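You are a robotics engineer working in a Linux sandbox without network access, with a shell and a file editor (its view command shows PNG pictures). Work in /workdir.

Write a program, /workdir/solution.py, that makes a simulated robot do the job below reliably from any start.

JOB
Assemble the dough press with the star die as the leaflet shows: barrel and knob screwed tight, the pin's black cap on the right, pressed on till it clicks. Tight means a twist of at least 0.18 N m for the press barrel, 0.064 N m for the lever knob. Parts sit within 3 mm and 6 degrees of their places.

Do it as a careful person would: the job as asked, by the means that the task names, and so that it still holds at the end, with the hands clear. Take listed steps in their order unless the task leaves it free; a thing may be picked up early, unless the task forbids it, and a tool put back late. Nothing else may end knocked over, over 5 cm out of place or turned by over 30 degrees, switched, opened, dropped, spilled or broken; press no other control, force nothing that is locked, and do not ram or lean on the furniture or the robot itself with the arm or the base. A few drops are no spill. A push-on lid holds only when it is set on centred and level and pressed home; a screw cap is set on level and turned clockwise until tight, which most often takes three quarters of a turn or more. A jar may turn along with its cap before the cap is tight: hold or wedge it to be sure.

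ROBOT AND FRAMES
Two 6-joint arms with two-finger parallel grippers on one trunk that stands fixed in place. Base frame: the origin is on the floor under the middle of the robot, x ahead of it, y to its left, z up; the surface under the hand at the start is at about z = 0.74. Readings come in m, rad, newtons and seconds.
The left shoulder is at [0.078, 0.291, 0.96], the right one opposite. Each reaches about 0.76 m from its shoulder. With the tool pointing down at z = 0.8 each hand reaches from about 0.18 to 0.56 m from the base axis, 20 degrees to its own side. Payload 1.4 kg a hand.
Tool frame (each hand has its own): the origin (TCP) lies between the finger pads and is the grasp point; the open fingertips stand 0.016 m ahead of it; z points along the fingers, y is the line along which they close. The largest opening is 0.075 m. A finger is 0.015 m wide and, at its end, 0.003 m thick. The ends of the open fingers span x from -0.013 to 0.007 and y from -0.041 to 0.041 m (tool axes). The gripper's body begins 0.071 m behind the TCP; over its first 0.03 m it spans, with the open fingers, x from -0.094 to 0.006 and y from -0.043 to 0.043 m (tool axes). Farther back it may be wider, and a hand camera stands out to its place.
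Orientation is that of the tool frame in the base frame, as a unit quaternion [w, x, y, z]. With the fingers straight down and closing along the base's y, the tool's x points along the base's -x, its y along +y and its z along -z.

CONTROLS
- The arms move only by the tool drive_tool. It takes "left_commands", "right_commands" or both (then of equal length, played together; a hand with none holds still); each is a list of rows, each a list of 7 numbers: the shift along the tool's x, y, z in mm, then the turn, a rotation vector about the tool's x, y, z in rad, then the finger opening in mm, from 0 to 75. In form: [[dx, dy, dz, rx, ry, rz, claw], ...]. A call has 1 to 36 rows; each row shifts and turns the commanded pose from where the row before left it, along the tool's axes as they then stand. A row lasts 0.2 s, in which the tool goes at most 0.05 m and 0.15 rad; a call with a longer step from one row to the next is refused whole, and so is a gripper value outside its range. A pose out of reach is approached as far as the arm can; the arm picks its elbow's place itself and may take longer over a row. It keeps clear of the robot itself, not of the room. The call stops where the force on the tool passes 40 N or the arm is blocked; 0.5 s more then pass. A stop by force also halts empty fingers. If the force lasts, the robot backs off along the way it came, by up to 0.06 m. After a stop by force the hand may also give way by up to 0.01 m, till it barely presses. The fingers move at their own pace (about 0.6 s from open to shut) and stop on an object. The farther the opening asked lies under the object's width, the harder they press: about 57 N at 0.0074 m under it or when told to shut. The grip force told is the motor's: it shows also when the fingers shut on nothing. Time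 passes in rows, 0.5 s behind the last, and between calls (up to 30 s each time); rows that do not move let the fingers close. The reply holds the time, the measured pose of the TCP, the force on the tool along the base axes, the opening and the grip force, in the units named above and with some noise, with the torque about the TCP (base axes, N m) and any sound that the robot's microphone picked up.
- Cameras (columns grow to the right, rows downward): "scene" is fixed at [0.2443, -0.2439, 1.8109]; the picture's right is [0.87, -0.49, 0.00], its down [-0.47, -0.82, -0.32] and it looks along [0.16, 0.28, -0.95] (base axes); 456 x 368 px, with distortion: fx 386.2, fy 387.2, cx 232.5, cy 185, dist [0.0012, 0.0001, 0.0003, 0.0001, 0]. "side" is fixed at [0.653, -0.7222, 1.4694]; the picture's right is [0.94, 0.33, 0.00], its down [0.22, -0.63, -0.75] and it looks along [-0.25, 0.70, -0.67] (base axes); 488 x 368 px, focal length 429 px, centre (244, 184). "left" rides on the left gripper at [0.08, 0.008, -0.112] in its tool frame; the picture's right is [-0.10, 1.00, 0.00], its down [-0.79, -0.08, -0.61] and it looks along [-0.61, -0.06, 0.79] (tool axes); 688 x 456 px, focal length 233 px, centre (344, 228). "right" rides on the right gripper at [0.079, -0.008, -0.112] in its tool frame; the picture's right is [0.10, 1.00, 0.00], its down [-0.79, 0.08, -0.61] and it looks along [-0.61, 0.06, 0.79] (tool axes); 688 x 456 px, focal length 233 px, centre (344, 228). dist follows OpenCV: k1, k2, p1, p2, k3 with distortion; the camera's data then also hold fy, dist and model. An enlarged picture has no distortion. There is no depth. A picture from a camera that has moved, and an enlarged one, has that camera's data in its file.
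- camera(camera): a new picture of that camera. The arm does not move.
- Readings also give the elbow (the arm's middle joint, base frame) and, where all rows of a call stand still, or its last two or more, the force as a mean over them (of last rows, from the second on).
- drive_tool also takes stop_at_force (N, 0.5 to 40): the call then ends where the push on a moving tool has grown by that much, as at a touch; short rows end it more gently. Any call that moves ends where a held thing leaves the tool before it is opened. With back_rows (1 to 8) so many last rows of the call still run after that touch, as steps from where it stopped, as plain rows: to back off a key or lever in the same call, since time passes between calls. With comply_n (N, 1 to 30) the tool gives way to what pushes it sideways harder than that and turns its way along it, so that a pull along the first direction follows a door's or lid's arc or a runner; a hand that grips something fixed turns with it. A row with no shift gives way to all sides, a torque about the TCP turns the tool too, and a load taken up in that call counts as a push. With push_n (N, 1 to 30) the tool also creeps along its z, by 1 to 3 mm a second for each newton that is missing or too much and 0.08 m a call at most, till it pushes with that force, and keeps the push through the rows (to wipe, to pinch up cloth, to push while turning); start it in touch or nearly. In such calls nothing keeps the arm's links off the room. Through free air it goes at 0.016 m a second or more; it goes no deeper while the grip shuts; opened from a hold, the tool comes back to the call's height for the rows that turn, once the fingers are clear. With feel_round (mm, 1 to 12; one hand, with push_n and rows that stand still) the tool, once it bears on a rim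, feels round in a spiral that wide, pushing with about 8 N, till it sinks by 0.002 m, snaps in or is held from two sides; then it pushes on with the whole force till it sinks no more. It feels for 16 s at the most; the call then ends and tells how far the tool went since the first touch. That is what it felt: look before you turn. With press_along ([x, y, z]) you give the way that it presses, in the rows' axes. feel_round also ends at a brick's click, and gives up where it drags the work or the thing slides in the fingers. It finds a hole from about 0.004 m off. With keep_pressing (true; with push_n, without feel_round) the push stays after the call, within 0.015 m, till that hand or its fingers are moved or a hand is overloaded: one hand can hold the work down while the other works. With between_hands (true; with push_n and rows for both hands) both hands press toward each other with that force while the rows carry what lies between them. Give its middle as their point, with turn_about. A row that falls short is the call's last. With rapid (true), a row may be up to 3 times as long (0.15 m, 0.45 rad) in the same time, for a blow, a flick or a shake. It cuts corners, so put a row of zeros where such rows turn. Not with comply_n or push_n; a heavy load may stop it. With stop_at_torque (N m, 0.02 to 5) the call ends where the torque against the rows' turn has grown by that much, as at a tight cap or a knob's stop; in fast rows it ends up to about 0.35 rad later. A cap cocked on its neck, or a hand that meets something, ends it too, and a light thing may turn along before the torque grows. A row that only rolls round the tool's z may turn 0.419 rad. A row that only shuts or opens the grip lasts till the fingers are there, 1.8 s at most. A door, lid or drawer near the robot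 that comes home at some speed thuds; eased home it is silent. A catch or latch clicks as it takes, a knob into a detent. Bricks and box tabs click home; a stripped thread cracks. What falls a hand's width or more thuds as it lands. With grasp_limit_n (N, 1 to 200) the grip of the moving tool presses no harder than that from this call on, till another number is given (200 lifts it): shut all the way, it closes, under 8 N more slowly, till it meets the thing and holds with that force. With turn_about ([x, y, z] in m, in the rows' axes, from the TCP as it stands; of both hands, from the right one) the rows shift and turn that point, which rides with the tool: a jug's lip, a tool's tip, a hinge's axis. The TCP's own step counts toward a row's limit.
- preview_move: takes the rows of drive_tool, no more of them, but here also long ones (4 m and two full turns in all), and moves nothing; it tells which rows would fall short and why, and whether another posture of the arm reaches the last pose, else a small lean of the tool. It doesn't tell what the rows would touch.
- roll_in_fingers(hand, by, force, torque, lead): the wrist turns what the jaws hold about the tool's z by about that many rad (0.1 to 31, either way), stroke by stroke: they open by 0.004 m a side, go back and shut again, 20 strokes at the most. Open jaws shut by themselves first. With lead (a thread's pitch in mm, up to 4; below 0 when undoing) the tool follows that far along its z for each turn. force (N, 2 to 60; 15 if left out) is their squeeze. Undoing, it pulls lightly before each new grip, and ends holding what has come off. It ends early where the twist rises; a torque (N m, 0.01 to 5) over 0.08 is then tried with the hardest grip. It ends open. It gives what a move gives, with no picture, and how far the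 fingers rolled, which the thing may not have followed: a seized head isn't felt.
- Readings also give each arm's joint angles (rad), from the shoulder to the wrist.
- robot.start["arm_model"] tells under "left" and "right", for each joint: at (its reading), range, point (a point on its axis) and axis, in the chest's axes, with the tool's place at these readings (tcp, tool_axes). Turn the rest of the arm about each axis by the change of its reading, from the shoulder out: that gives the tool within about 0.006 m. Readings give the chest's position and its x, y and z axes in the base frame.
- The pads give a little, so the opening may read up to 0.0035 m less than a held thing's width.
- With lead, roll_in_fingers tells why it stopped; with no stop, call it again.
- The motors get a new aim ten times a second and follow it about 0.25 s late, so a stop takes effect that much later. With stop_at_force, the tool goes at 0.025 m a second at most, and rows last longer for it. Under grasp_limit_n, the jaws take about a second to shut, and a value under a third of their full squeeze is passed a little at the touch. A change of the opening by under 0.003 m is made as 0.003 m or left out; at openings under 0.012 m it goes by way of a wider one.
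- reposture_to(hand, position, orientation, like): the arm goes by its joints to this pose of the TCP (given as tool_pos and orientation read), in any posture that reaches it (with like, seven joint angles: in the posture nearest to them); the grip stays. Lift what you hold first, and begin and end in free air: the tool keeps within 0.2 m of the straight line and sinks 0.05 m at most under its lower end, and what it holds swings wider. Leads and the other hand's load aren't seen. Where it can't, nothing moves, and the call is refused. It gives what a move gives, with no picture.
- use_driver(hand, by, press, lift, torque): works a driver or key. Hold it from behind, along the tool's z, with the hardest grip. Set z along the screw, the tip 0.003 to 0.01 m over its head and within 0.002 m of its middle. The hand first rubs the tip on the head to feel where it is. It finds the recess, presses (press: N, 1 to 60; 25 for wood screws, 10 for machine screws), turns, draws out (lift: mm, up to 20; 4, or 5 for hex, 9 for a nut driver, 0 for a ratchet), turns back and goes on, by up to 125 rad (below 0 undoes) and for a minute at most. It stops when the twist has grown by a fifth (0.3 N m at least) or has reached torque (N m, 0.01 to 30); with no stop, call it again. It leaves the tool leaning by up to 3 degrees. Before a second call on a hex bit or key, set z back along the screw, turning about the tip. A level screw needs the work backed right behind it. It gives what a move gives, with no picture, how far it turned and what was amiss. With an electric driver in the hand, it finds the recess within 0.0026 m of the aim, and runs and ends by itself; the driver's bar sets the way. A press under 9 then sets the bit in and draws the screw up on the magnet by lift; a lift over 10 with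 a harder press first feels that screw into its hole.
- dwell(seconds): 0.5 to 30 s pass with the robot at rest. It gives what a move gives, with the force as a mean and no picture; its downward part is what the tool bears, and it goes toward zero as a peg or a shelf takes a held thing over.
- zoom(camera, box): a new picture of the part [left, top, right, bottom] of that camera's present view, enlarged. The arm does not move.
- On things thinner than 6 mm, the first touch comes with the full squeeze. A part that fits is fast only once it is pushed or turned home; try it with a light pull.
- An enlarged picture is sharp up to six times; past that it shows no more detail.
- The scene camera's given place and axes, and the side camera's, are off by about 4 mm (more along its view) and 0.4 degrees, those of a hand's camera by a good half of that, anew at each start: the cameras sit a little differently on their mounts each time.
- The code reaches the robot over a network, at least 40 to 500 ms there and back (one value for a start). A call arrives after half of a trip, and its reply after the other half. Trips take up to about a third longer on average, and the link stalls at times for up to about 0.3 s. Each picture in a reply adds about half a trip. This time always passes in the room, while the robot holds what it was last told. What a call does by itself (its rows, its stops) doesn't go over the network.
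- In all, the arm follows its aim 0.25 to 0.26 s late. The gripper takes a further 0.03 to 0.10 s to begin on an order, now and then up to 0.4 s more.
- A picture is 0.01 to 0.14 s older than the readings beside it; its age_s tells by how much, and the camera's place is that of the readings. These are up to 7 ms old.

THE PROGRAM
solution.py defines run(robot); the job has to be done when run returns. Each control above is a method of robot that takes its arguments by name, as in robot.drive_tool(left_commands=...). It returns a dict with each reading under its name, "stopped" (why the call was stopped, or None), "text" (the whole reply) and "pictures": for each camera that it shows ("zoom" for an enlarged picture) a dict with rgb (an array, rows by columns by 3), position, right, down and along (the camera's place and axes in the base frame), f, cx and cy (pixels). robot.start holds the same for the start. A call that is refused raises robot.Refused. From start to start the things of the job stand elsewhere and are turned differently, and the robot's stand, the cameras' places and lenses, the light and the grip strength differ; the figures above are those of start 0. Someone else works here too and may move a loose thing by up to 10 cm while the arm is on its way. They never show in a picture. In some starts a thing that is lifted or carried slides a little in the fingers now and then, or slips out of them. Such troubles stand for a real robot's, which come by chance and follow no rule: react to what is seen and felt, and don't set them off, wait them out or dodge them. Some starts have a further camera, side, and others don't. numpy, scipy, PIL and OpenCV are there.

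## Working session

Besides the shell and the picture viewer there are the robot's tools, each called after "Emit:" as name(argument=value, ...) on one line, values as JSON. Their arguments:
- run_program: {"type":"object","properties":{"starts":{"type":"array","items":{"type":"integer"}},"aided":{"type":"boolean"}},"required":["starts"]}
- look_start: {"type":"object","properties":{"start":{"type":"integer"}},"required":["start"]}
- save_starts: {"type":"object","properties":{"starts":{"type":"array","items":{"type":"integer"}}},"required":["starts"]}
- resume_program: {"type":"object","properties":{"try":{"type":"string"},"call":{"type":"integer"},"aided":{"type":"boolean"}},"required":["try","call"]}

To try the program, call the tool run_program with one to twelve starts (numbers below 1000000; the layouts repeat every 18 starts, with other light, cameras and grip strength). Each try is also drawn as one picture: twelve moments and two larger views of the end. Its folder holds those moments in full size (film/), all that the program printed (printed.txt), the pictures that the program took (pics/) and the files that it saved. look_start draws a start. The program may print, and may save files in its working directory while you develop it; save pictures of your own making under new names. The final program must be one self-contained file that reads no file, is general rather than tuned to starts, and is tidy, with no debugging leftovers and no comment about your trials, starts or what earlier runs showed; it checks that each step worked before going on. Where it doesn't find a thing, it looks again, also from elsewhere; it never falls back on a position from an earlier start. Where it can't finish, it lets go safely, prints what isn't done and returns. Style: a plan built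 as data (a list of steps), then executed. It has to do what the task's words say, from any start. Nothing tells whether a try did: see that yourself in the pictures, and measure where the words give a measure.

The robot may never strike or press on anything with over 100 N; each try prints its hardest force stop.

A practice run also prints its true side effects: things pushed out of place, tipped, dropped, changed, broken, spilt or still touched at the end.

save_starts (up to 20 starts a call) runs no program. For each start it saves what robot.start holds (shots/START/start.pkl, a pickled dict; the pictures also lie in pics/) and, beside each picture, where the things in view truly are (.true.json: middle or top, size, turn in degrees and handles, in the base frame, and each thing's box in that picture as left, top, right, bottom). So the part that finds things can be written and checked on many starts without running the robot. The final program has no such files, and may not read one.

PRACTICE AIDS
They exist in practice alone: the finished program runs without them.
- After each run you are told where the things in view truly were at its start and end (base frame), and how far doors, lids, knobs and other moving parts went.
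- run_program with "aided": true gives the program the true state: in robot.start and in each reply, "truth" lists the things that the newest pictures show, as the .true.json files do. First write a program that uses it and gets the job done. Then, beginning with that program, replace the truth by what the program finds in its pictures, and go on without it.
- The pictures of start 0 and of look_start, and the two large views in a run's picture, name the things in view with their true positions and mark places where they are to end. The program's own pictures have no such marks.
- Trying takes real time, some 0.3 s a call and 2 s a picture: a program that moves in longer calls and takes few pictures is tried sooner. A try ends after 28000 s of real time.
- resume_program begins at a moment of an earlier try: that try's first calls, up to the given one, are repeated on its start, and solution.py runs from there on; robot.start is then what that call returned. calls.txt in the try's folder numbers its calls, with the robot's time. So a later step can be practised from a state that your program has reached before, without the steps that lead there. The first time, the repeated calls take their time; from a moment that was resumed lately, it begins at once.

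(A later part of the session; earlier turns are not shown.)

```bash
cd /workdir; cat src/g_cell.py
```

```text
# ---------------------------------------------------------------- moving and looking

# The postures in which an arm is out of the other one's way, and out of the scene camera's sight of the table.
PARKED = {hand: joints_for(hand, shift(225, 335 * side, 1010) @ down(0, 5 * DEG)) for hand, side in SIDES.items()}
TUCKED = {hand: joints_for(hand, shift(112, 180 * side, 1010) @ down(-66 * DEG * side)) for hand, side in SIDES.items()}


class Cell:
    """The robot and what it knows of the things before it.

    A familiar thing, once seen, may have toppled when it is found anew; till that is looked into, it is unsure.
    Mirages are places where a closer look did not bear a finding out.
    """

    def __init__(self, robot):
        self.robot, self.calibration = robot, Calibration()
        self.arms = {hand: Arm(hand, robot.start, self.calibration) for hand in SIDES}
        self.table_colours = {name: View(picture).table for name, picture in robot.start["pictures"].items()}
        self.loose, self.mounted, self.doubted, self.lost_stand = {}, {}, set(), True
        self.familiar, self.unsure, self.mirages = set(), set(), []
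        self.backdrop, self.clutter, self.reserved, self.inland = Backdrop(), [], [], np.zeros(GRID.shape[:2])
        self.random, self.troubles, self.heard = np.random.default_rng(0), 0, ""

    @property
    def stand(self):
        return self.calibration.stand()

    def other(self, arm):
        return next(other for other in self.arms.values() if other is not arm)

    def holder(self, name):
        return next((arm for arm in self.arms.values() if arm.part == name), None)

    def knows(self, name):
        if name == "stand":
            return not self.lost_stand
        return name in self.loose or name in self.mounted or self.holder(name) is not None

    def bodies(self, without=()):
        """The parts that no hand holds. Loose ones are known in the base frame, mounted ones in the stand's."""
        poses = {"stand": self.stand, **self.loose, **{name: self.stand @ at for name, at in self.mounted.items()}}
        return [Body(SHAPES[name], at) for name, at in poses.items() if name not in without and not self.holder(name)]

    def clearance(self, arm, joints, gap=None, load=None, without=(), later=False):
        """For each posture, the free space to the things around and that to the table; later, an idle arm is parked."""
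        balls, other = arm.balls(joints, gap, load), self.other(arm)
        flat = balls.reshape(-1, 4)
        gaps = [thing.gaps(flat) for thing in self.bodies(without) + self.clutter + [self.backdrop, ROOM]]
        gaps.append(other.gaps(flat, PARKED[other.hand] if later and not other.engaged else None))
        return np.min(gaps, 0).reshape(balls.shape[:2]).min(1), (balls[..., 2] - balls[..., 3]).min(1) - TABLE_Z

    # ------------------------------------------------------------ moves

    def drive(self, aims, **options):
        """Plays aims for one arm or both, a row each; returns why it was stopped, if it was."""
        if not all(np.isfinite(path).all() and joint_room(path).min() > -0.15 for path in aims.values()):
            raise Trouble("a move leads out of reach")
        aims = {arm: arm.paced(path) for arm, path in aims.items()}
        count = max(map(len, aims.values()))
        aims = {arm: np.r_[path, np.repeat(path[-1:], count - len(path), 0)] for arm, path in aims.items()}
        for first in range(0, count, 36):
            pieces = {arm: path[first:first + 36] for arm, path in aims.items()}
            reply = self.robot.drive_tool(**{arm.hand + "_commands": arm.rows(piece) for arm, piece in pieces.items()}, **options)
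            self.take_in(reply)
            for arm, piece in pieces.items():
                arm.aim = piece[-1]
                if reply["stopped"]:
                    arm.aim, arm.adrift = arm.joints, True
                    arm.lag.doubt_bias()
            if reply["stopped"]:
                return reply["stopped"]
        return None

    def take_in(self, reply):
        self.heard += reply["text"]
        for arm in self.arms.values():
            if arm.hand + "_tool_pos" in reply:
                arm.read(reply)

    def realign(self, arm):
        """Tells an arm in free air to stay where it is, which makes its aim known exactly."""
        arm.aim, arm.adrift, tool = arm.joints, False, tool_at(arm.hand, arm.joints)
        with suppress(self.robot.Refused):
            self.take_in(self.robot.reposture_to(hand=arm.hand, position=(tool[:3, 3] / 1000).tolist(), like=list(arm.readings),
                                                 orientation=np.roll(Rotation.from_matrix(tool[:3, :3]).as_quat(), 1).tolist()))
            arm.lag.forget_bias()

    def move(self, arm, path, knock=0.0, free=False):
        """Follows postures; a slow move through free air also tells how the joints lag."""
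        before, (aims, signs) = arm.joints, arm.lead(path, knock)
        stopped = self.drive({arm: aims})
        if stopped:
            raise Trouble(f"the {arm.hand} arm was stopped: {stopped}")
        if free:
            arm.lag.learn(signs, arm.joints - before, arm.aim - arm.joints)

    def glide(self, arm, tool, pace=3.0, about=(0, 0, 0), free=True):
        self.move(arm, arm.line(tool, pace, about), 0.004, free)

    def settle(self, arm, tool, within=1.5, about=(0, 0, 8)):
        """Goes straight to a pose in free air until a point of the tool is near enough; returns how far off it is."""
        def off():
            return np.linalg.norm((carry(arm.tool, about) - carry(tool, about)) * [1, 1, 0.7])

        if off() > 20:
            self.move(arm, arm.line(blend(arm.tool, tool, 1 - 9 / off()), 12, about), free=True)
        for _ in range(4):
            self.glide(arm, tool, about=about)
            if off() < within:
                break
        return off()

    def relax(self, arm):
        """Takes the strain out of an arm."""
        self.drive({arm: np.linspace(arm.aim, arm.joints + arm.lag.at(0), 4)[1:]})

    def set_claw(self, arm, claw, **options):
        arm.claw = claw
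        self.drive({arm: np.array([arm.aim])}, **options)

    def is_free(self, arm, postures, ends):
        """Whether a path keeps its distance, which may be less near its ends."""
        path = np.r_[postures[:1], eased(arm.hand, postures, 14.0)]
        if joint_room(path).min() < min(0.02, joint_room(postures[[0, -1]]).min() - 1e-6):
            return False
        way = 14.0 * np.arange(len(path))
        need = np.minimum(np.minimum(ends[0] + 0.1 * way, ends[1] + 0.1 * way[::-1]) - 3, 16)
        return all((np.minimum(*self.clearance(arm, path[i::4], load=arm.load)) >= need[i::4]).all()
                   for i in range(min(4, len(path))))

    def retreats(self, arm, posture, count):
        """Random postures that lie back along the fingers and up from a given one."""
        tool = self.calibration.frames(arm.hand, posture)[-1]
        return arm.joints_for(np.array([shift(z=up) @ tool @ shift(z=-back) for up, back in self.random.uniform(0, 90, (count, 2))]))

    def route(self, arm, start, goal):
        """Postures to pass through on a free way between two postures, or None."""
        ends = np.minimum(*self.clearance(arm, np.array([start, goal]), load=arm.load))
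        if self.is_free(arm, np.array([start, goal]), ends):
            return np.array([start, goal])
        for count, size, retreat in ((1, 0.12, 0), (2, 0.12, 0), (0, 0, 1), (1, 0.3, 0), (1, 0.2, 1), (2, 0.25, 0), (2, 0.4, 1)):
            shares = np.sort(self.random.uniform(-0.1, 1.1, (150, count, 1)), 1).clip(0, 1)
            vias = start + shares * (goal - start) + size * (self.random.normal(size=(150, count, 6)) - [0, 0.8, 0, 0.6, 0, 0])
            if retreat:
                vias = np.concatenate([self.retreats(arm, start, 150)[:, None], vias, self.retreats(arm, goal, 150)[:, None]], 1)
            routes = sorted((np.r_[[start], via, [goal]] for via in vias if joint_room(via).min() > 0.05),
                            key=lambda postures: np.linalg.norm(np.diff(postures, axis=0) * [2, 2, 1.5, 1, 1, 0.7], axis=1).sum())
            for postures in routes[:70]:
                if (np.minimum(*self.clearance(arm, postures[1:-1], load=arm.load)).min() > 14
                        and self.is_free(arm, postures, ends)):
                    return postures
        return None

    def go(self, arm, goal):
        """Moves by the joints along a free way, which may lead through the arm's parking place; a load goes slowly."""
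        arm.exit = None
        if arm.adrift:
            self.realign(arm)
        if self.other(arm).gaps(arm.balls(goal, load=arm.load)[0]).min() > 0:
            for stops in ([arm.joints, goal], [arm.joints, PARKED[arm.hand], goal]):
                routes = [self.route(arm, a, b) for a, b in zip(stops, stops[1:])]
                if all(route is not None for route in routes):
                    self.move(arm, np.concatenate([eased(arm.hand, route, 18.0 if arm.part else 38.0) for route in routes]))
                    return self.check_arrival(arm)
        raise Trouble(f"no free way for the {arm.hand} arm")

    def check_arrival(self, arm):
        if np.abs(arm.aim - arm.joints).max() > 0.045:
            self.realign(arm)
            raise Trouble(f"the {arm.hand} arm did not get where it was sent")

    def rest(self, arm, postures):
        """Takes an arm out of the way."""
        if np.abs(arm.joints - postures[arm.hand]).max() > 0.1:
            self.go(arm, postures[arm.hand])

    def travel(self, arm, tool):
        """Goes to a tool pose; an idle arm makes way."""
        goal, other = arm.joints_for(tool), self.other(arm)
        if joint_room(goal) < 0:
            raise Trouble("a place is out of reach")
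        ahead = arm.balls(np.linspace(arm.joints, goal, 8), load=arm.load).reshape(-1, 4)
        if not other.engaged and other.gaps(ahead + [0, 0, 0, 15]).min() < ROOMY:
            try:
                self.rest(other, PARKED)
            except Trouble:
                self.rest(arm, PARKED)
                self.rest(other, PARKED)
        self.go(arm, goal)

    # ------------------------------------------------------------ looks

    def picture(self, camera, whole=None, points=None, most=3.0):
        """A new view from a camera; given its whole view and some points, enlarged on these."""
        if points is not None:
            pixels = whole.pixels(points)
            low, high = np.clip(pixels.min(0), 0, whole.size), np.clip(pixels.max(0), 0, whole.size)
            size = whole.size * max(((high - low) / whole.size).max(), 1 / most)
            if size[0] < 0.85 * whole.size[0]:
                corner = np.clip((low + high - size) / 2, 0, whole.size - size)
                box = [int(v) for v in (*corner, *(corner + size))]
                return View(self.robot.zoom(camera=camera, box=box)["pictures"]["zoom"], self.table_colours[camera])
        return View(self.robot.camera(camera=camera)["pictures"][camera], self.table_colours[camera])

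    def blank_view(self, arm):
        view = View(self.robot.start["pictures"][arm.hand], self.table_colours[arm.hand])
        view.at = self.calibration.camera(arm)
        return view

    def look(self, arm, bodies=None, margin=12.0, most=3.0):
        """A view from a hand's camera, enlarged on some bodies."""
        view = self.picture(arm.hand, self.blank_view(arm), bodies and around(bodies, margin), most)
        view.at = self.calibration.camera(arm)
        return view

    def hiding(self, without):
        """All that may hide a part from a camera."""
        hands = [Body(hand_shapes(arm.gap), arm.tool) for arm in self.arms.values()]
        loads = [Body(arm.load.shapes, arm.tool @ arm.load.at) for arm in self.arms.values() if arm.load and arm.part not in without]
        return self.bodies(without) + hands + loads

    def sight(self, arm, view, shapes, place, own_doubt, without, least=0.0):
        """Fits shapes whose pose is a function of the calibration's state, and learns from it. Returns the pose or None."""
        def relative(state):
            return invert(self.calibration.camera(arm, state)) @ place(state)

        view.at = self.calibration.camera(arm)
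        doubt = self.calibration.doubt(relative) + own_doubt
        fit = Fit([view], Body(shapes, place(self.calibration.state)), root(doubt), self.hiding(without))
        if not fit.good or fit.support < least:
            return None
        seen = invert(view.at) @ fit.at
        self.calibration.learn(relative, seen, doubt, fit.remaining)
        view.at = self.calibration.camera(arm)
        return view.at @ seen

    def see_stand(self, arm, view=None):
        """The stand's pose as a hand's camera sees it."""
        for doubt in (0, 4):
            self.calibration.doubt_stand(doubt)
            view = view or self.look(arm, [Body(SHAPES["stand"], self.stand)], 12 + 3 * doubt)
            seen = self.sight(arm, view, SHAPES["stand"], self.calibration.stand, spread(0.3, 0.2), ["stand"], 0.55)
            if seen is not None:
                return seen
            view = None
        self.lost_stand = True
        raise Trouble("the stand is not where it was")

    def see_loose(self, arm, name):
        """Measures where a loose thing rests, as this hand sees it."""
        at = self.loose[name]
        body = showing(name, at)
        middle = on_table(*body.corners().mean(0)[:2])
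        for doubt in (5.0, 13.0):
            modes = freedom((doubt, doubt, 0), (0, 0, doubt), invert(at) @ middle)
            seen = self.sight(arm, self.look(arm, [body], 2.5 * doubt + 6), body.shapes, lambda state: at, modes.T @ modes, [name])
            if seen is not None:
                moved = seen @ invert(at) @ middle
                self.loose[name] = on_table(*moved[:2, 3], yaw_of(moved)) @ invert(middle) @ at
                return self.loose[name]
        self.mirages.append((name, self.loose.pop(name)))
        raise Trouble(f"the {name} is not where it was")

    def see_mounted(self, arm, name, stand, view=None, looser=0.0):
        """Measures how a part sits on the stand, as just seen by this hand; False if it is not seen there."""
        body, (shifts, tilts) = Body(SHAPES[name], stand @ self.mounted[name]), PLAY[name]
        view = view or self.look(arm, [body], 10 + 3 * looser)
        hinge = invert(SEATS[name]) @ shift(*PIVOT) if name == "lever" else None
        fit = Fit([view], body, freedom(np.add(shifts, looser), np.add(tilts, 1.5 * looser), hinge), self.hiding([name]))
        if fit.good:
            self.mounted[name] = invert(stand) @ fit.at
        return fit.good

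    def see_load(self, arm):
        """Measures how the held part sits in the fingers; False if it is not seen there."""
        body, best = Body(arm.load.shapes, arm.tool @ arm.load.at), None
        for doubt in (1.0, 3.0, 7.0):
            view = self.look(arm, [body], 6 * doubt + 4, 5.0)
            modes = freedom((min(2 * doubt, 8), 1.5, min(2 * doubt, 8)), (0.7, 2 * doubt, 0.7), invert(arm.load.at))
            fit = Fit([view], body, modes, self.hiding([arm.part]))
            best = fit if fit.likely and (best is None or fit.support > best.support + 0.05) else best
            if best and best.support > 0.6 and (doubt > 1 or np.abs(best.amounts).max() < 2):
                break
        if best:
            arm.load.at = invert(arm.tool) @ best.at
        return best is not None
```

```bash
cd /workdir; cat src/h_survey.py
```

```text
# ---------------------------------------------------------------- finding things

GRID = np.stack(np.meshgrid(np.arange(150.0, 901, 5), np.arange(-480.0, 481, 5), [TABLE_Z], indexing="ij"), -1)[:, :, 0]


def on_grid(values, places):
    """The values of the grid's cells at some places, or 0 beyond it."""
    cells = ((places[..., :2] - GRID[0, 0, :2])[..., ::-1] / 5).astype(np.float32)
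    found = cv2.remap(values.astype(np.float32), cells.reshape(len(cells), -1, 2), None, cv2.INTER_LINEAR)
    return found.reshape(places.shape[:-1])


def disc(radius):
    return cv2.getStructuringElement(cv2.MORPH_ELLIPSE, (2 * radius + 1,) * 2)


class Backdrop:
    """The boards that lean back behind the work: for each y of the grid, the x at which they meet the table."""

    def __init__(self):
        self.foot = np.full(GRID.shape[1], GRID[-1, 0, 0])

    def beyond(self, points):
        return points[..., 0] - np.interp(points[..., 1], GRID[0, :, 1], self.foot)

    def gaps(self, balls):
        return np.minimum(0.82 * (0.7 * (balls[:, 2] - TABLE_Z) - self.beyond(balls)) - balls[:, 3], ROOMY)


class Scan:
    """A whole view from one camera, in which things are sought."""

    def __init__(self, cell, arm=None):
        self.cell, self.arm = cell, arm
        self.view = cell.look(arm) if arm else cell.picture("scene")
        self.features = self.view.features(cv2.GaussianBlur(self.view.rgb, (0, 0), 0.6))
        self.open = np.ones(self.features.shape[:2], np.uint8)
        for hider in (other for other in cell.arms.values() if other is not arm):
            balls = hider.balls(hider.joints, load=hider.load)[0]
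            depths = (balls[:, :3] - self.view.eye) @ self.view.at[:3, 2]
            for pixel, radius, depth in zip(self.view.pixels(balls[:, :3]), balls[:, 3], depths):
                if depth > 60:
                    cv2.circle(self.open, tuple(pixel.astype(int).tolist()), int(self.view.f[0] * (radius + 10) / depth), 0, -1)
        if arm:
            self.open[self.covered([Body(hand_shapes(arm.gap), arm.tool)], 4)] = 0
        self.bare, self.within = self.table_top()

    def covered(self, bodies, margin, paints=PAINTS):
        """The pixels that those shapes of some bodies cover which have one of these paints."""
        mask = np.zeros_like(self.open)
        for body, shape in ((body, shape) for body in bodies for shape in body.shapes if shape.paint in paints):
            points = carry(body.at, shape.balls()[:, :3] if isinstance(shape, Turned) else shape.corners)
            cv2.fillConvexPoly(mask, cv2.convexHull(self.view.pixels(points).clip(-3000, 3000).round().astype(np.int32)), 1)
        return cv2.dilate(mask, disc(margin)) > 0

    def like(self, paint):
        return likeness(self.features, PAINT_VALUES[PAINT_INDEX[paint]], 0.55).astype(np.float32)

    def from_above(self, image):
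        return cv2.remap(image.astype(np.float32), self.view.pixels(GRID).astype(np.float32), None, cv2.INTER_LINEAR) > 0.5

    def table_top(self):
        """The cells of the grid that show bare table, and those that lie within its edges."""
        red, blue, light = np.moveaxis(self.features, -1, 0)
        bare = self.from_above((blue - red > -0.14) & (np.maximum(np.abs(red), np.abs(blue)) < 0.22) & (light > -0.7) & (self.open > 0))
        count, labels, stats, _ = cv2.connectedComponentsWithStats(cv2.erode(bare.astype(np.uint8), disc(3)))
        points = np.argwhere((labels > 0) & (stats[labels, cv2.CC_STAT_AREA] > 300))[:, ::-1]
        within = np.zeros(bare.shape, np.uint8)
        if len(points):
            cv2.fillConvexPoly(within, cv2.convexHull(points.astype(np.int32)), 1)
        return bare, cv2.dilate(within, disc(2)) > 0

    def map_backdrop(self):
        shown = self.from_above(self.open * ~self.covered(self.cell.bodies(), 2))
        pale = self.from_above(self.like("white")) & ~self.bare & shown & (GRID[..., 0] > 560) & (GRID[..., 1] < 300)
        board = cv2.morphologyEx(cv2.morphologyEx(pale.astype(np.uint8), cv2.MORPH_OPEN, disc(1)), cv2.MORPH_CLOSE, disc(2))
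        count, labels, stats, _ = cv2.connectedComponentsWithStats(board)
        board = (stats[labels, cv2.CC_STAT_AREA] > 500) & (labels > 0)
        foot = np.where(board, GRID[..., 0], GRID[-1, 0, 0]).min(0)
        self.cell.backdrop.foot = minimum_filter1d(median_filter(foot, 15), 17) - 3

    def map_clutter(self):
        """Takes whatever else stands on the table for a prism as high as the parts are."""
        cell = self.cell
        shown = self.from_above(self.open * ~self.covered(cell.bodies(), 3))
        occupied = shown & self.within & ~self.bare & (cell.backdrop.beyond(GRID) < -10)
        count, labels = cv2.connectedComponents(cv2.morphologyEx(occupied.astype(np.uint8), cv2.MORPH_OPEN, disc(3)))
        outlines = [GRID[cv2.dilate((labels == label).astype(np.uint8), disc(2)) > 0] for label in range(1, count)]
        cell.clutter = [Body([Convex("white", np.r_[points, points + 66 * EZ])], np.eye(4))
                        for points in (points[ConvexHull(points[:, :2]).vertices] for points in outlines)]
        edged = np.pad(self.within.astype(np.uint8), 1)
        cell.inland = np.maximum(cell.inland, 5 * cv2.distanceTransform(edged, cv2.DIST_L2, 5)[1:-1, 1:-1])

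    def patches(self, name, like):
        """The pixels in the middle of the likeliest patches of a thing's paint."""
        size = np.ptp(telltale(name).corners, axis=0)[:2].prod() ** 0.5
        blur = max(0.3 * size * self.view.f[0] / (self.view.eye[2] - TABLE_Z), 1.0)
        heap = cv2.GaussianBlur(like, (0, 0), blur) - 0.7 * cv2.GaussianBlur(like, (0, 0), 2.5 * blur)
        peaks = np.argwhere((heap == cv2.dilate(heap, disc(int(2 * blur)))) & (heap > max(0.06, 0.3 * heap.max())))
        return peaks[np.argsort(-heap[tuple(peaks.T)])[:4], ::-1]

    def match(self, body, paint, like, others):
        """Slides a body over the table to where its paint best covers a patch; returns how well, and the pose."""
        pixels = self.view.pixels(body.corners())
        middle, step = (pixels.min(0) + pixels.max(0)) / 2, max(np.ptp(pixels, axis=0).max() / 30, 0.7)
        grid = middle + step * np.stack(np.meshgrid(*[np.arange(-32, 33)] * 2), -1)
        _, number, paints = self.view.cast([body] + others, grid[14:-14, 14:-14].reshape(-1, 2))
        mask = ((number >= 0) & (number < len(body.shapes)) & (paints == PAINT_INDEX[paint])).reshape(37, 37).astype(np.float32)
        patch = cv2.remap(like, grid.astype(np.float32), None, cv2.INTER_LINEAR)
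        merits = cv2.matchTemplate(patch, 1.8 * mask - 0.8 * cv2.dilate(mask, disc(3)), cv2.TM_CCORR) / max(mask.sum(), 20)
        best = np.array(np.unravel_index(merits.argmax(), merits.shape))[::-1] - 14
        a, b = self.view.at_height([middle, middle + step * best], body.corners()[:, 2].mean())
        return merits.max(), shift(*b - a) @ body.at

    def support(self, pixel, height):
        """The pose of the spot, on the table or on the stand's base, under a point that is seen at some height."""
        x, y, _ = place = self.view.at_height(pixel, TABLE_Z + BASE_TOP + height)
        if self.cell.knows("stand") and (np.abs(carry(invert(self.cell.stand), place)[:2]) < BASE_HALF).all():
            return on_table(x, y) @ shift(z=BASE_TOP)
        return on_table(*self.view.at_height(pixel, TABLE_Z + height)[:2])

    def guesses(self, name):
        """Poses that a thing may have, the likeliest first."""
        cell, paint = self.cell, telltale(name).paint
        others = cell.bodies([name] + ([] if cell.knows("stand") else ["stand", *cell.mounted]))
        alike = [other for other, value in PAINTS.items() if likeness(np.array(value), PAINT_VALUES[PAINT_INDEX[paint]]) > 0.2]
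        like = self.like(paint) * self.open * ~self.covered(others, 1, alike)
        places = self.view.at_height(np.stack(np.meshgrid(*map(np.arange, self.view.size)), -1), TABLE_Z + 15)
        like *= on_grid((self.within | (cell.inland > 0)).astype(np.float32), places) * (cell.backdrop.beyond(places) < 5)
        pixels, found = self.patches(name, like), []
        if name == "block" and "pin" in cell.loose:
            pixels = np.r_[pixels, [self.view.pixels(carry(cell.loose["pin"], (0, 0, 17)))]]
        for pixel, rest in itertools.product(pixels, RESTS[name] + TOPPLED.get(name, []) * (name in cell.familiar)):
            middle = middle_of(name, rest)
            spot = self.support(pixel, middle[2])
            yaws = [0] if is_round(name, rest) else np.arange(0, 90 if name == "block" else 360, 15) * DEG
            tried = [self.match(showing(name, spot @ turn(EZ, yaw) @ shift(*-middle[:2]) @ rest), paint, like, others) for yaw in yaws]
            merits = np.array([merit for merit, _ in tried])
            found += [tried[i] for i in np.flatnonzero(merits == maximum_filter1d(merits, 7, mode="wrap"))]
        mirages = [at for seen, at in cell.mirages if seen == name and not self.arm]
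        found = [(merit, at) for merit, at in found if not any(is_near(name, at, mirage) for mirage in mirages)]
        least = max([0.2] + [0.6 * merit for merit, _ in found])
        return [at for merit, at in sorted(found, key=lambda pair: -pair[0])[:14] if merit > least]

    def locate(self, name):
        """The pose of a thing, made out in enlarged views of its likeliest places, or None."""
        cell, best, view = self.cell, None, None
        riders = cell.mounted if name == "stand" else {}
        for at in self.guesses(name):
            body = showing(name, at)
            if view is None or not view.inside(view.pixels(body.corners())).all():
                view = cell.look(self.arm, [body], 30) if self.arm else cell.picture("scene", self.view, around([body], 30), 5.0)
            others = cell.hiding([name, *riders]) + [Body(SHAPES[rider], at @ seat) for rider, seat in riders.items()]
            fit = Fit([view], body, on_its_support(body, 4.0, 6.0), others)
            if fit.good and fit.merit > 0.42 and (best is None or fit.merit > best.merit):
                best = fit
        return best and best.at

    def presence(self, name):
        """From 0 to 1: how well a loose thing still shows in its place; 1 if that place is hidden."""
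        body = showing(name, self.cell.loose[name])
        if not self.view.inside(self.view.pixels(body.corners().mean(0))) or not self.open[self.covered([body], 0)].all():
            return 1.0
        cover, shown = self.view.cover(body, self.cell.bodies([name]))
        return cover if shown > 0.6 else 1.0

    def update(self, wary=False):
        """Seeks whatever is unknown or has left its place; if wary, also what may have shifted."""
        cell = self.cell
        for name, presence in [(name, self.presence(name)) for name in cell.loose]:
            if presence < 0.2:
                del cell.loose[name]
            elif wary and presence < 0.7 and (at := self.locate(name)) is not None and not is_near(name, at, cell.loose[name]):
                cell.loose[name] = at
                cell.unsure.add(name)
        for name in RESTS:
            at = None if cell.knows(name) or (cell.lost_stand and name != "stand") else self.locate(name)
            if at is not None and name == "stand":
                cell.calibration.set_stand(at, 5.0 if self.arm or cell.calibration.learned else 1.0)
                cell.lost_stand = False
            elif at is not None:
                cell.loose[name] = at
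                (cell.unsure if name in cell.familiar else cell.familiar).add(name)


def middle_of(name, at):
    return carry(at, telltale(name).corners.mean(0))


def is_near(name, a, b):
    return np.linalg.norm(middle_of(name, a) - middle_of(name, b)) < 14


def viewpoints(cell, arm, target, distances=(110, 150, 200)):
    """Free tool poses from which a hand's camera sees a place, and their postures."""
    heading = np.arctan2(target[1] - 300 * SIDES[arm.hand], target[0] - 60)
    tools = np.array([shift(*target) @ down(heading + yaw * DEG, pitch * DEG, lean * DEG) @ shift(20, 0, -distance)
                      for yaw, pitch, lean, distance in itertools.product(range(-45, 46, 15), range(0, 51, 10), (-20, 0, 20), distances)])
    joints = arm.joints_for(tools)
    tools = tools[(joint_room(joints) > 0.15) & (np.abs(np.nan_to_num(joints[:, 5])) < 1.3)]
    if len(tools):
        tools = tools[np.minimum(*cell.clearance(arm, arm.joints_for(tools), later=True)) > 24]
    return tools, arm.joints_for(tools)


LOOKOUTS = [(380, 60), (400, 260), (560, 130)]


def overview(cell, wary=False):
    """Takes in the scene camera's view, with the hands out of its way."""
    for arm in sorted(cell.arms.values(), key=lambda arm: not arm.part):
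        with suppress(Trouble):
            cell.rest(arm, PARKED if arm.part else TUCKED)
    scan = Scan(cell)
    if not cell.inland.any():
        scan.map_backdrop()
    scan.update(wary)
    if cell.knows("stand") and not any(arm.part for arm in cell.arms.values()):
        scan.map_backdrop()
        scan.map_clutter()


def survey(cell, wanted):
    """Finds everything with the scene camera; the hands' cameras go on to seek those wanted things that it misses."""
    overview(cell, wary=True)
    for (x, y), arm in itertools.product(LOOKOUTS, cell.arms.values()):
        if arm.part or all(map(cell.knows, wanted)):
            continue
        tools, joints = viewpoints(cell, arm, (x, y * SIDES[arm.hand], TABLE_Z + 90), (170, 220))
        high = tools[:, 2, 3] > TABLE_Z + POST_TOP + 40
        if high.any():
            cell.travel(arm, tools[high][np.argmax(joint_room(joints[high]) + cell.random.normal(0, 0.1, high.sum()))])
            Scan(cell, arm).update()
            overview(cell)
    missing = [name for name in wanted if not cell.knows(name)]
    if missing:
        cell.mirages.clear()
        raise Trouble("not found: " + ", ".join(missing))


def hole_evidence(view, at, others):
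    """Positive if a view shows a dark hole in the middle of a part's foot, negative if it should but does not."""
    facing = at[:3, 2] @ unit(at[:3, 3] - view.eye)
    hole, rim = (view.pixels(carry(at, np.concatenate([along_circle(r, 1.0)[0] for r in radii]))) for radii in ((1.5, 2.7), (7,)))
    if facing < 0.2 or not view.inside(rim).all() or view.cast(others, hole)[0].min() < np.linalg.norm(at[:3, 3] - view.eye):
        return 0.0
    inner, outer = (colour_features(view.sample(pixels[None])[0])[:, 2] for pixels in (hole, rim))
    return (np.clip((np.percentile(outer, 30) - inner.mean()) / 0.2, 0, 2) - 0.7) * min(2 * facing, 1)


def rate_poses(cell, view, name, poses, likeliest):
    """Marks for the poses that a loose part may have; the view's own offset is found with the likeliest."""
    body, others = Body(SHAPES[name], likeliest), cell.hiding([name])
    offset = shift(*middle_of(name, Fit([view], body, on_its_support(body, 6.0, 2.0), others).at) - middle_of(name, likeliest))
    bodies = [Body(SHAPES[name], offset @ at) for at in poses]
    fits = [Fit([view], body, on_its_support(body, 3.0, 4.0), others, search=False) for body in bodies]
    return np.array([fit.support + 0.3 * (name in ("cap", "knob") and hole_evidence(view, fit.at, others)) for fit in fits])


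def examine(cell, name):
    """Makes out from several sides how a part lies that may have toppled."""
    found, rests = cell.loose[name], RESTS[name] + TOPPLED[name]
    spot, middle = found @ invert(nearest_rest(name, found)), middle_of(name, found)
    turnings = 30 if name in ("cap", "knob") else 2
    poses = [spot @ turn(EZ, 2 * np.pi * i / turnings) @ rest for rest in rests for i in range(1 if is_round(name, rest) else turnings)]
    marks, sights = 0.1 * (np.arange(len(poses)) == 0), [EZ]
    for _ in range(4):
        choices = [(arm, tool) for arm in cell.arms.values() if not arm.part for tool in viewpoints(cell, arm, middle, (70, 110))[0]]
        if not choices:
            raise Trouble(f"no way to look at the {name}")
        ways = unit([(tool @ arm.mount)[:3, 3] - middle for arm, tool in choices])
        index = np.argmax(cdist(ways, sights).min(1) + np.abs(ways @ found[:3, 2]) + cell.random.normal(0, 0.03, len(ways)))
        cell.travel(*choices[index])
        sights.append(ways[index])
        marks = marks + rate_poses(cell, cell.look(choices[index][0], [Body(SHAPES[name], found)], 25), name, poses, found)
        found = poses[marks.argmax()]
    cell.loose[name] = found
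    if found[2, 2] > 0.99:
        cell.unsure.discard(name)
```

```bash
cd /workdir; cat src/i_grips.py src/j_handle.py
```

```text
# ---------------------------------------------------------------- how the parts are held

ROLLS = turns(EZ, np.arange(24) * -15 * DEG)
HOVER = 45.0


def holds(width, point, depth, tilts, liked=25, headings=(0,), dislike=0.0):
    """Ways to hold a part: the middle of the pads, depth along the fingers, meets a point of it."""
    return [(shift(*point) @ down(heading * DEG, tilt * DEG) @ shift(2.5, 0, -depth), width,
             dislike + (0.15 if liked is None else 0.003 * abs(tilt - liked))) for tilt in tilts for heading in headings]


class Handling:
    """The ways to hold a part; those of makeshift only serve to shift it on the table."""

    def __init__(self, ways, makeshift=(), squeeze=30.0, lift=HOVER, spare=26.0, rolls=ROLLS):
        self.holds, self.widths, self.dislike = map(np.array, zip(*ways, *makeshift))
        self.proper = np.arange(len(self.holds)) < len(ways)
        self.squeeze, self.lift, self.rolls = squeeze, lift, rolls
        self.wide, self.slack = min(self.widths[0] + spare, OPEN), self.widths[0] + 12


HANDLING = {
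    "dish": Handling(holds(54, (0, 0, 14), 6, range(0, 51, 10)) + holds(54, (0, 0, 15), 9, range(0, 51, 10), dislike=0.08), squeeze=25.0),
    "die": Handling(holds(43, (0, 0, 11.5), 12, range(0, 46, 5), liked=15)),
    "barrel": Handling(holds(49.5, (0, 0, 50), 4, range(-60, 141, 10))
                       + holds(49.5, (0, 0, 46), 11, range(-60, 141, 10), dislike=0.05), spare=15.0),
    "piston": Handling(holds(24, (0, 0, 67.5), 8, range(0, 101, 10))),
    "lever": Handling([way for y in (0, 20, -20) for way in
                       holds(16, (0, y, 11.5), 9, range(-20, 41, 10), headings=(90, -90), dislike=0.001 * abs(y))],
                      holds(8, STUD + 6 * EZ, 12, (15, 30), headings=range(0, 360, 30), dislike=0.25)
                      + holds(8, STUD + 8.5 * EZ, 12, (50, 55, 60, 75, 90), headings=(0, 180), dislike=0.1),
                      squeeze=45.0, rolls=ROLLS[:1]),
    "pin": Handling(holds(22, (0, 0, 63), 10, [*range(0, 56, 5), 65, 75, 85]), squeeze=60.0, lift=60.0),
    "cap": Handling(holds(22, (0, 0, 11), 10, range(0, 46, 5)) + holds(22, (0, 0, 10), 12, range(60, 91, 10)),
                    holds(22, (0, 0, 9), 12, [*range(100, 151, 10), *range(-150, -49, 20)], liked=None), squeeze=60.0),
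    "knob": Handling(holds(34, (0, 0, 18), 8, range(0, 61, 10), liked=15),
                     holds(34, (0, 0, 17), 9, range(70, 351, 10), liked=None), spare=20.0),
    "stand": Handling(holds(35.6, (0, 79.4, 158), 2, range(-45, 76, 15), liked=0, headings=(0, 180))
                      + holds(40.6, (0, 76, 176), 2, range(-45, 76, 15), liked=0, headings=(90, -90), dislike=0.1),
                      squeeze=60.0, lift=55.0, rolls=ROLLS[:1]),
    "post": Handling([way for z in (105, 120, 135) for way in
                      holds(35.6, (0, 79.4, z), 3, range(20, 101, 10), liked=55, headings=(180,))],
                     squeeze=40.0, spare=22.0, rolls=ROLLS[:1]),
    "press": Handling([(shift(z=70) @ down(0, tilt * DEG) @ shift(-5.5, 0, -16), 0, 0.003 * tilt) for tilt in range(10, 51, 10)]),
    "nudge": Handling([(shift(0, -2.3, 10) @ down(90 * DEG, tilt * DEG) @ turn(EZ, roll * DEG) @ shift(z=-16), 0, 0.003 * abs(tilt - 40))
                       for tilt in range(25, 66, 10) for roll in (90, -90)], rolls=ROLLS[:1]),
}

# How the parts are let go on the table, the surest way first. Those that lean then drop into the nearest rest.
PUT_DOWN_AS = {name: [UPRIGHT] for name in SEATS} | {
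    "barrel": RESTS["barrel"], "pin": RESTS["pin"][1:], "cap": [resting("cap", tilt) for tilt in (0, 90, 110)],
    "knob": [resting("knob", tilt) for tilt in (0, 15, 90, 42)]}
PROPPED = {"pin": [resting("pin", 60)]}


def comfort(*postures):
    """A mark for a set of postures: positive if all of them keep clear of the joints' ends."""
    room = np.min([joint_room(joints) for joints in postures], 0)
    bent = np.nan_to_num(np.abs(postures[0][..., 4:]) @ [0.06, 0.04])
    return np.where(room > 0.07, 0.5 + np.minimum(room, 0.35) - bent, 0.0)


def backed(tools, back):
    """Tool poses that stand back by a vector, less its part along the line on which the fingers close."""
    out, closing = tools.copy(), tools[..., :3, 1]
    out[..., :3, 3] += back - (closing @ back)[..., None] * closing
    return out


def rate_stances(cell, arm, tools, back, gap, without=(), tries=24):
    """Marks for tool poses (holds by rolls) that are reached along a line from back; 0 where one cannot be."""
    flat = tools.reshape(-1, 4, 4)
    postures = [arm.joints_for(backed(flat, back * share) if gap else shift(*back * share) @ flat) for share in (0, 0.4, 1)]
    marks = comfort(*postures) * (carry_balls(flat, HAND_BALLS) @ [0, 0, 1, -1] > TABLE_Z).all(1)
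    rank = np.argsort(np.argsort(-marks.reshape(tools.shape[:2]), 1), 1).ravel()
    marks[rank >= tries] = 0
    for joints in postures:
        left = np.flatnonzero(marks > 0)
        if len(left):
            around, above = cell.clearance(arm, joints[left], gap, without=without, later=True)
            marks[left] = np.where((around > 2) & (above > 1), marks[left] - 0.012 * np.maximum(12 - around, 0) / 2, 0)
    return marks.reshape(tools.shape[:2])


class Stances:
    """For a part at a pose, the best tool pose and its mark for each arm and hold.

    The tool must also be able to turn the part clockwise by sweep steps. After troubles, the marks vary by chance.
    """

    def __init__(self, cell, name, at, back, gap, without=(), tries=24, sweep=0, hand=None):
        handling, self.at = HANDLING[name], at
        tools = at @ handling.rolls[None] @ handling.holds[:, None]
        marks = np.array([rate_stances(cell, arm, tools, back, gap, without, tries)
                          if hand in (None, arm.hand) and arm.part in (None, name) else np.zeros(tools.shape[:2])
                          for arm in cell.arms.values()])
        marks = np.min([np.roll(marks, -i, 2) for i in range(sweep + 1)], 0)
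        marks *= 1 - 0.05 * min(cell.troubles, 4) * cell.random.random(marks.shape)
        self.marks = np.where(marks.max(2) > 0, marks.max(2) - handling.dislike, 0)
        self.tools = tools[np.arange(len(tools)), marks.argmax(2)]


def pick_stances(cell, name):
    return Stances(cell, name, cell.loose[name], HANDLING[name].lift * EZ, HANDLING[name].wide)


def stances_at_stand(cell, name, at, back, gap, **options):
    """The stances for a pose and a way back from it that are given in the stand's frame."""
    return Stances(cell, name, cell.stand @ at, cell.stand[:3, :3] @ back, gap, **options)


def best_stance(cell, purpose, name, at, back, gap, **options):
    """The best arm for work at a pose in the stand's frame, and its tool pose relative to that one."""
    def plan():
        stances = stances_at_stand(cell, name, at, back, gap, **options)
        index = np.unravel_index(stances.marks.argmax(), stances.marks.shape)
        if stances.marks[index] <= 0:
            return None
        return list(cell.arms.values())[index[0]], invert(stances.at) @ stances.tools[index]

    return planned(purpose, plan)


def in_the_way(cell, name):
    """What a part that is put down has to keep clear of, the way of the dish into the stand included."""
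    lane = Body([Block("white", (-45, 45), (-170, -100), (0, 60))], cell.stand)
    return cell.bodies([name]) + cell.clutter + cell.reserved + [cell.backdrop, ROOM] + [lane] * ("dish" not in cell.mounted)


def free_spots(cell, name, radius):
    """Places where a part can be put down for a new grip: one near each arm and one between them."""
    grid = np.array(list(itertools.product(range(290, 561, 15), range(-330, 331, 15), [TABLE_Z + 12])), float)
    room = np.min([thing.gaps(points_as_balls(grid, radius + 25.0)) for thing in in_the_way(cell, name)], 0)
    room = np.minimum(room, on_grid(cell.inland, grid) - radius - 40)
    reach = np.array([np.hypot(grid[:, 0] - 60, grid[:, 1] - 300 * side) for side in SIDES.values()])
    strains = [np.abs(reach[0] - 350), np.abs(reach[1] - 350), reach.max(0) - 350]
    return [grid[np.argmax(np.minimum(room, 20) + 10 * np.minimum(room + 12, 0) - 0.25 * strain), :2] for strain in strains]


def resting_places(cell, name, rests):
    """The stances at poses in which a part can be put down, each with the marks for taking it up again there."""
    radius = {"lever": 60, "barrel": 35, "pin": 35, "piston": 30}.get(name, 22)
    things, places = in_the_way(cell, name), []
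    for (x, y), rest in itertools.product(free_spots(cell, name, radius), rests):
        settled = nearest_rest(name, rest)
        for yaw in [0] if is_round(name, rest) else np.arange(0, 360, 30 if name in ("cap", "knob") else 20) * DEG:
            spot = on_table(x, y, yaw)
            if min(thing.gaps(Body(SHAPES[name], spot @ rest).balls()).min() for thing in things) > 10:
                stances = [Stances(cell, name, spot @ at, HOVER * EZ, HANDLING[name].wide, [name], tries=2)
                           for at in ([rest] if np.allclose(rest, settled) else [rest, settled])]
                place = stances[0]
                place.settled, place.onward = spot @ settled, stances[-1].marks
                place.trust = 0.75 if name == "barrel" or rest is rests[0] else 0.6
                places.append(place)
    return places


class Haul:
    """One arm's way with a part: the hold, the tool poses at both ends, and where it rests if this is not yet its seat."""

    def __init__(self, cell, name, start, end, marks, rest=None):
        index = np.unravel_index(marks.argmax(), marks.shape)
        self.name, self.arm, self.hold, self.mark = name, list(cell.arms.values())[index[0]], index[1], marks.max()
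        self.start, self.end, self.rest = start.tools[index] if start else None, end.tools[index], rest


def plan_haul(cell, name, seat=None, rests=None):
    """The next haul that brings a part to the stances at its seat, by way of up to two rests; with no seat, to any rest."""
    handling, holder = HANDLING[name], cell.holder(name)
    if holder:
        start, first = None, np.outer([arm is holder for arm in cell.arms.values()], np.arange(len(handling.holds)) == holder.hold)
    elif name in cell.loose:
        start = pick_stances(cell, name)
        first = start.marks
    else:
        raise Trouble(f"the {name} is lost")
    hauls, onward = [], seat.marks * handling.proper if seat else np.ones(first.shape)
    if first.max() <= 0 or onward.max() <= 0:
        return None
    if seat:
        hauls.append(Haul(cell, name, start, seat, np.minimum(first, onward) * (0.1 if holder and is_askew(holder) else 1)))
        if hauls[0].mark > 0.4:
            return hauls[0]
    rests = resting_places(cell, name, rests or PUT_DOWN_AS[name])
    for _ in range(2 if seat else 1):
        through = [np.minimum(rest.marks, np.minimum(rest.onward, onward).max()) * rest.trust for rest in rests]
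        hauls += [Haul(cell, name, start, rest, np.minimum(first, marks), rest) for rest, marks in zip(rests, through)]
        onward = np.max(through + [onward], 0)
    return max((haul for haul in hauls if haul.mark > 0), key=lambda haul: haul.mark, default=None)


def is_askew(arm):
    """Whether a held part has slid far from its hold."""
    hold = HANDLING[arm.part].holds[arm.hold]
    grip = invert(arm.load.at)
    if arm.part == "lever":
        return np.linalg.norm(step_between(hold, grip) * [1, 1, 1, 30, 30, 30]) > 10
    return abs(grip[2, 3] - hold[2, 3]) > 7 or angle_between(grip[2, :3], hold[2, :3]) > 18 * DEG


# ---------------------------------------------------------------- taking parts and putting them down

def approach(cell, arm, tool):
    """Travels to a pose near the work, to which the hand will also withdraw."""
    cell.travel(arm, tool)
    arm.exit = tool[:3, 3]


def withdraw(cell, arm):
    """Gets a hand free of the work; the fingers open unless they carry a part."""
    if not arm.part and arm.claw != arm.opening:
        before = arm.gap
        cell.set_claw(arm, arm.opening)
        if before < arm.gap < arm.opening - 3:  # They are wedged in something, which they would take along.
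            arm.opening = (before + arm.gap) / 2 + 1
            cell.set_claw(arm, arm.opening)
    place, arm.exit = arm.exit, None
    if place is not None:
        cell.move(arm, arm.line(pose(arm.tool[:3, :3], place), 12))


def let_go(cell, arm, opening):
    cell.relax(arm)
    arm.part, arm.load, arm.opening = None, None, opening
    withdraw(cell, arm)


def holds_width(arm, width):
    return abs(arm.gap - width + 1) < 4.5


def close_on(cell, arm, name, relative, see, squeeze=None):
    """Leads the open fingers onto a thing and shuts them; see tells its pose, which is checked again at the last."""
    handling, at = HANDLING[name], see()
    for _ in range(3):
        cell.settle(arm, at @ relative)
        at = see()
        if np.linalg.norm((at @ relative - arm.tool)[:3, 3]) < 3:
            break
    if np.linalg.norm((at @ relative - arm.tool)[:3, 3]) > 6:
        raise Trouble(f"the fingers do not get round the {name}")
    arm.opening = arm.claw
    cell.set_claw(arm, 0.0, grasp_limit_n=squeeze or handling.squeeze)
    if not holds_width(arm, handling.widths).any():
        raise Trouble(f"the fingers missed the {name}")
    return at


def take_on(arm, name, hold, at, relative):
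    """Notes that the fingers, meant to be at a pose relative to a thing, have shut on it and drawn it to their middle."""
    held = invert(arm.tool) @ at
    arm.part, arm.hold, arm.load = name, hold, Body(SHAPES[name], shift(y=-(held @ relative)[1, 3]) @ held)


def check_load(cell, arm, may_be_hidden=False):
    if not holds_width(arm, HANDLING[arm.part].widths[arm.hold]) or not (cell.see_load(arm) or may_be_hidden):
        raise Trouble(f"the {arm.part} is not seen in the fingers")


def pick(cell, haul):
    arm, name, handling = haul.arm, haul.name, HANDLING[haul.name]
    relative = invert(cell.loose[name]) @ haul.start
    arm.claw = arm.opening = handling.wide
    approach(cell, arm, backed(haul.start, handling.lift * EZ))
    take_on(arm, name, haul.hold, close_on(cell, arm, name, relative, lambda: cell.see_loose(arm, name)), relative)
    del cell.loose[name]
    arm.exit = None
    cell.move(arm, arm.line(shift(z=handling.lift) @ arm.tool, 5 if name == "pin" else 12))
    check_load(cell, arm)


def upright_on(at, target):
    """A round part's pose moved onto a target with the least turning."""
    return pose(swing(at[:3, 2], target[:3, 2])[:3, :3] @ at[:3, :3], target[:3, 3])


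def tool_for(arm, target):
    """The tool pose that brings the held part to a pose."""
    if arm.part != "lever":
        target = upright_on(arm.tool @ arm.load.at, target)
    return target @ invert(arm.load.at)


def put_down(cell, haul):
    arm, name = haul.arm, haul.name
    approach(cell, arm, backed(haul.end, HOVER * EZ))
    cell.see_load(arm)
    cell.settle(arm, tool_for(arm, shift(z=4) @ haul.rest.at), within=2)
    cell.glide(arm, tool_for(arm, shift(z=-1.5) @ haul.rest.at), 2, free=False)
    cell.loose[name] = haul.rest.settled
    let_go(cell, arm, HANDLING[name].wide)
    with suppress(Trouble):  # One that has rolled off is sought again when it is needed.
        cell.see_loose(arm, name)


def find(cell, name):
    """Makes sure that a part's place is known, and notes what else has been moved."""
    if not cell.holder(name):
        Scan(cell).update()
    if not cell.knows(name) or not cell.knows("stand"):
        survey(cell, ["stand", name])
    if name in cell.unsure and name in TOPPLED and name in cell.loose:
        examine(cell, name)


def set_aside(cell, name):
    find(cell, name)
    haul = planned(f"put the {name} aside", lambda: plan_haul(cell, name) or plan_haul(cell, name, rests=PROPPED.get(name)))
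    if not cell.holder(name):
        pick(cell, haul)
    put_down(cell, haul)


def empty_hands(cell):
    """Puts down what the hands hold, as far as there is a way to."""
    for arm in cell.arms.values():
        if arm.part:
            with suppress(NoWay):
                set_aside(cell, arm.part)


def fetch(cell, name, seat, back, **options):
    """Brings a part to where it stands back from its seat (both in the stand's frame); returns the arm that has it."""
    def plan():
        return plan_haul(cell, name, stances_at_stand(cell, name, seat, back, HANDLING[name].slack, without=[name], **options))

    for _ in range(5):
        find(cell, name)
        haul = planned(f"take the {name}", plan)
        if not cell.holder(name):
            pick(cell, haul)
            if is_askew(haul.arm):
                continue
        if haul.rest is None:
            approach(cell, haul.arm, shift(*cell.stand[:3, :3] @ back) @ haul.end)
            return haul.arm
        put_down(cell, haul)
    raise Trouble(f"the {name} could not be fetched")


def align(cell, arm, seat):
    """Brings the held part to a pose in the stand's frame by sight; returns the stand's pose as this hand sees it."""
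    for _ in range(4):
        stand = cell.see_stand(arm)
        check_load(cell, arm)
        goal = tool_for(arm, stand @ seat)
        if np.linalg.norm(carry(arm.tool - goal, arm.tip)) < 4:
            break
        cell.settle(arm, goal, 2.0, arm.tip)
    return stand
```

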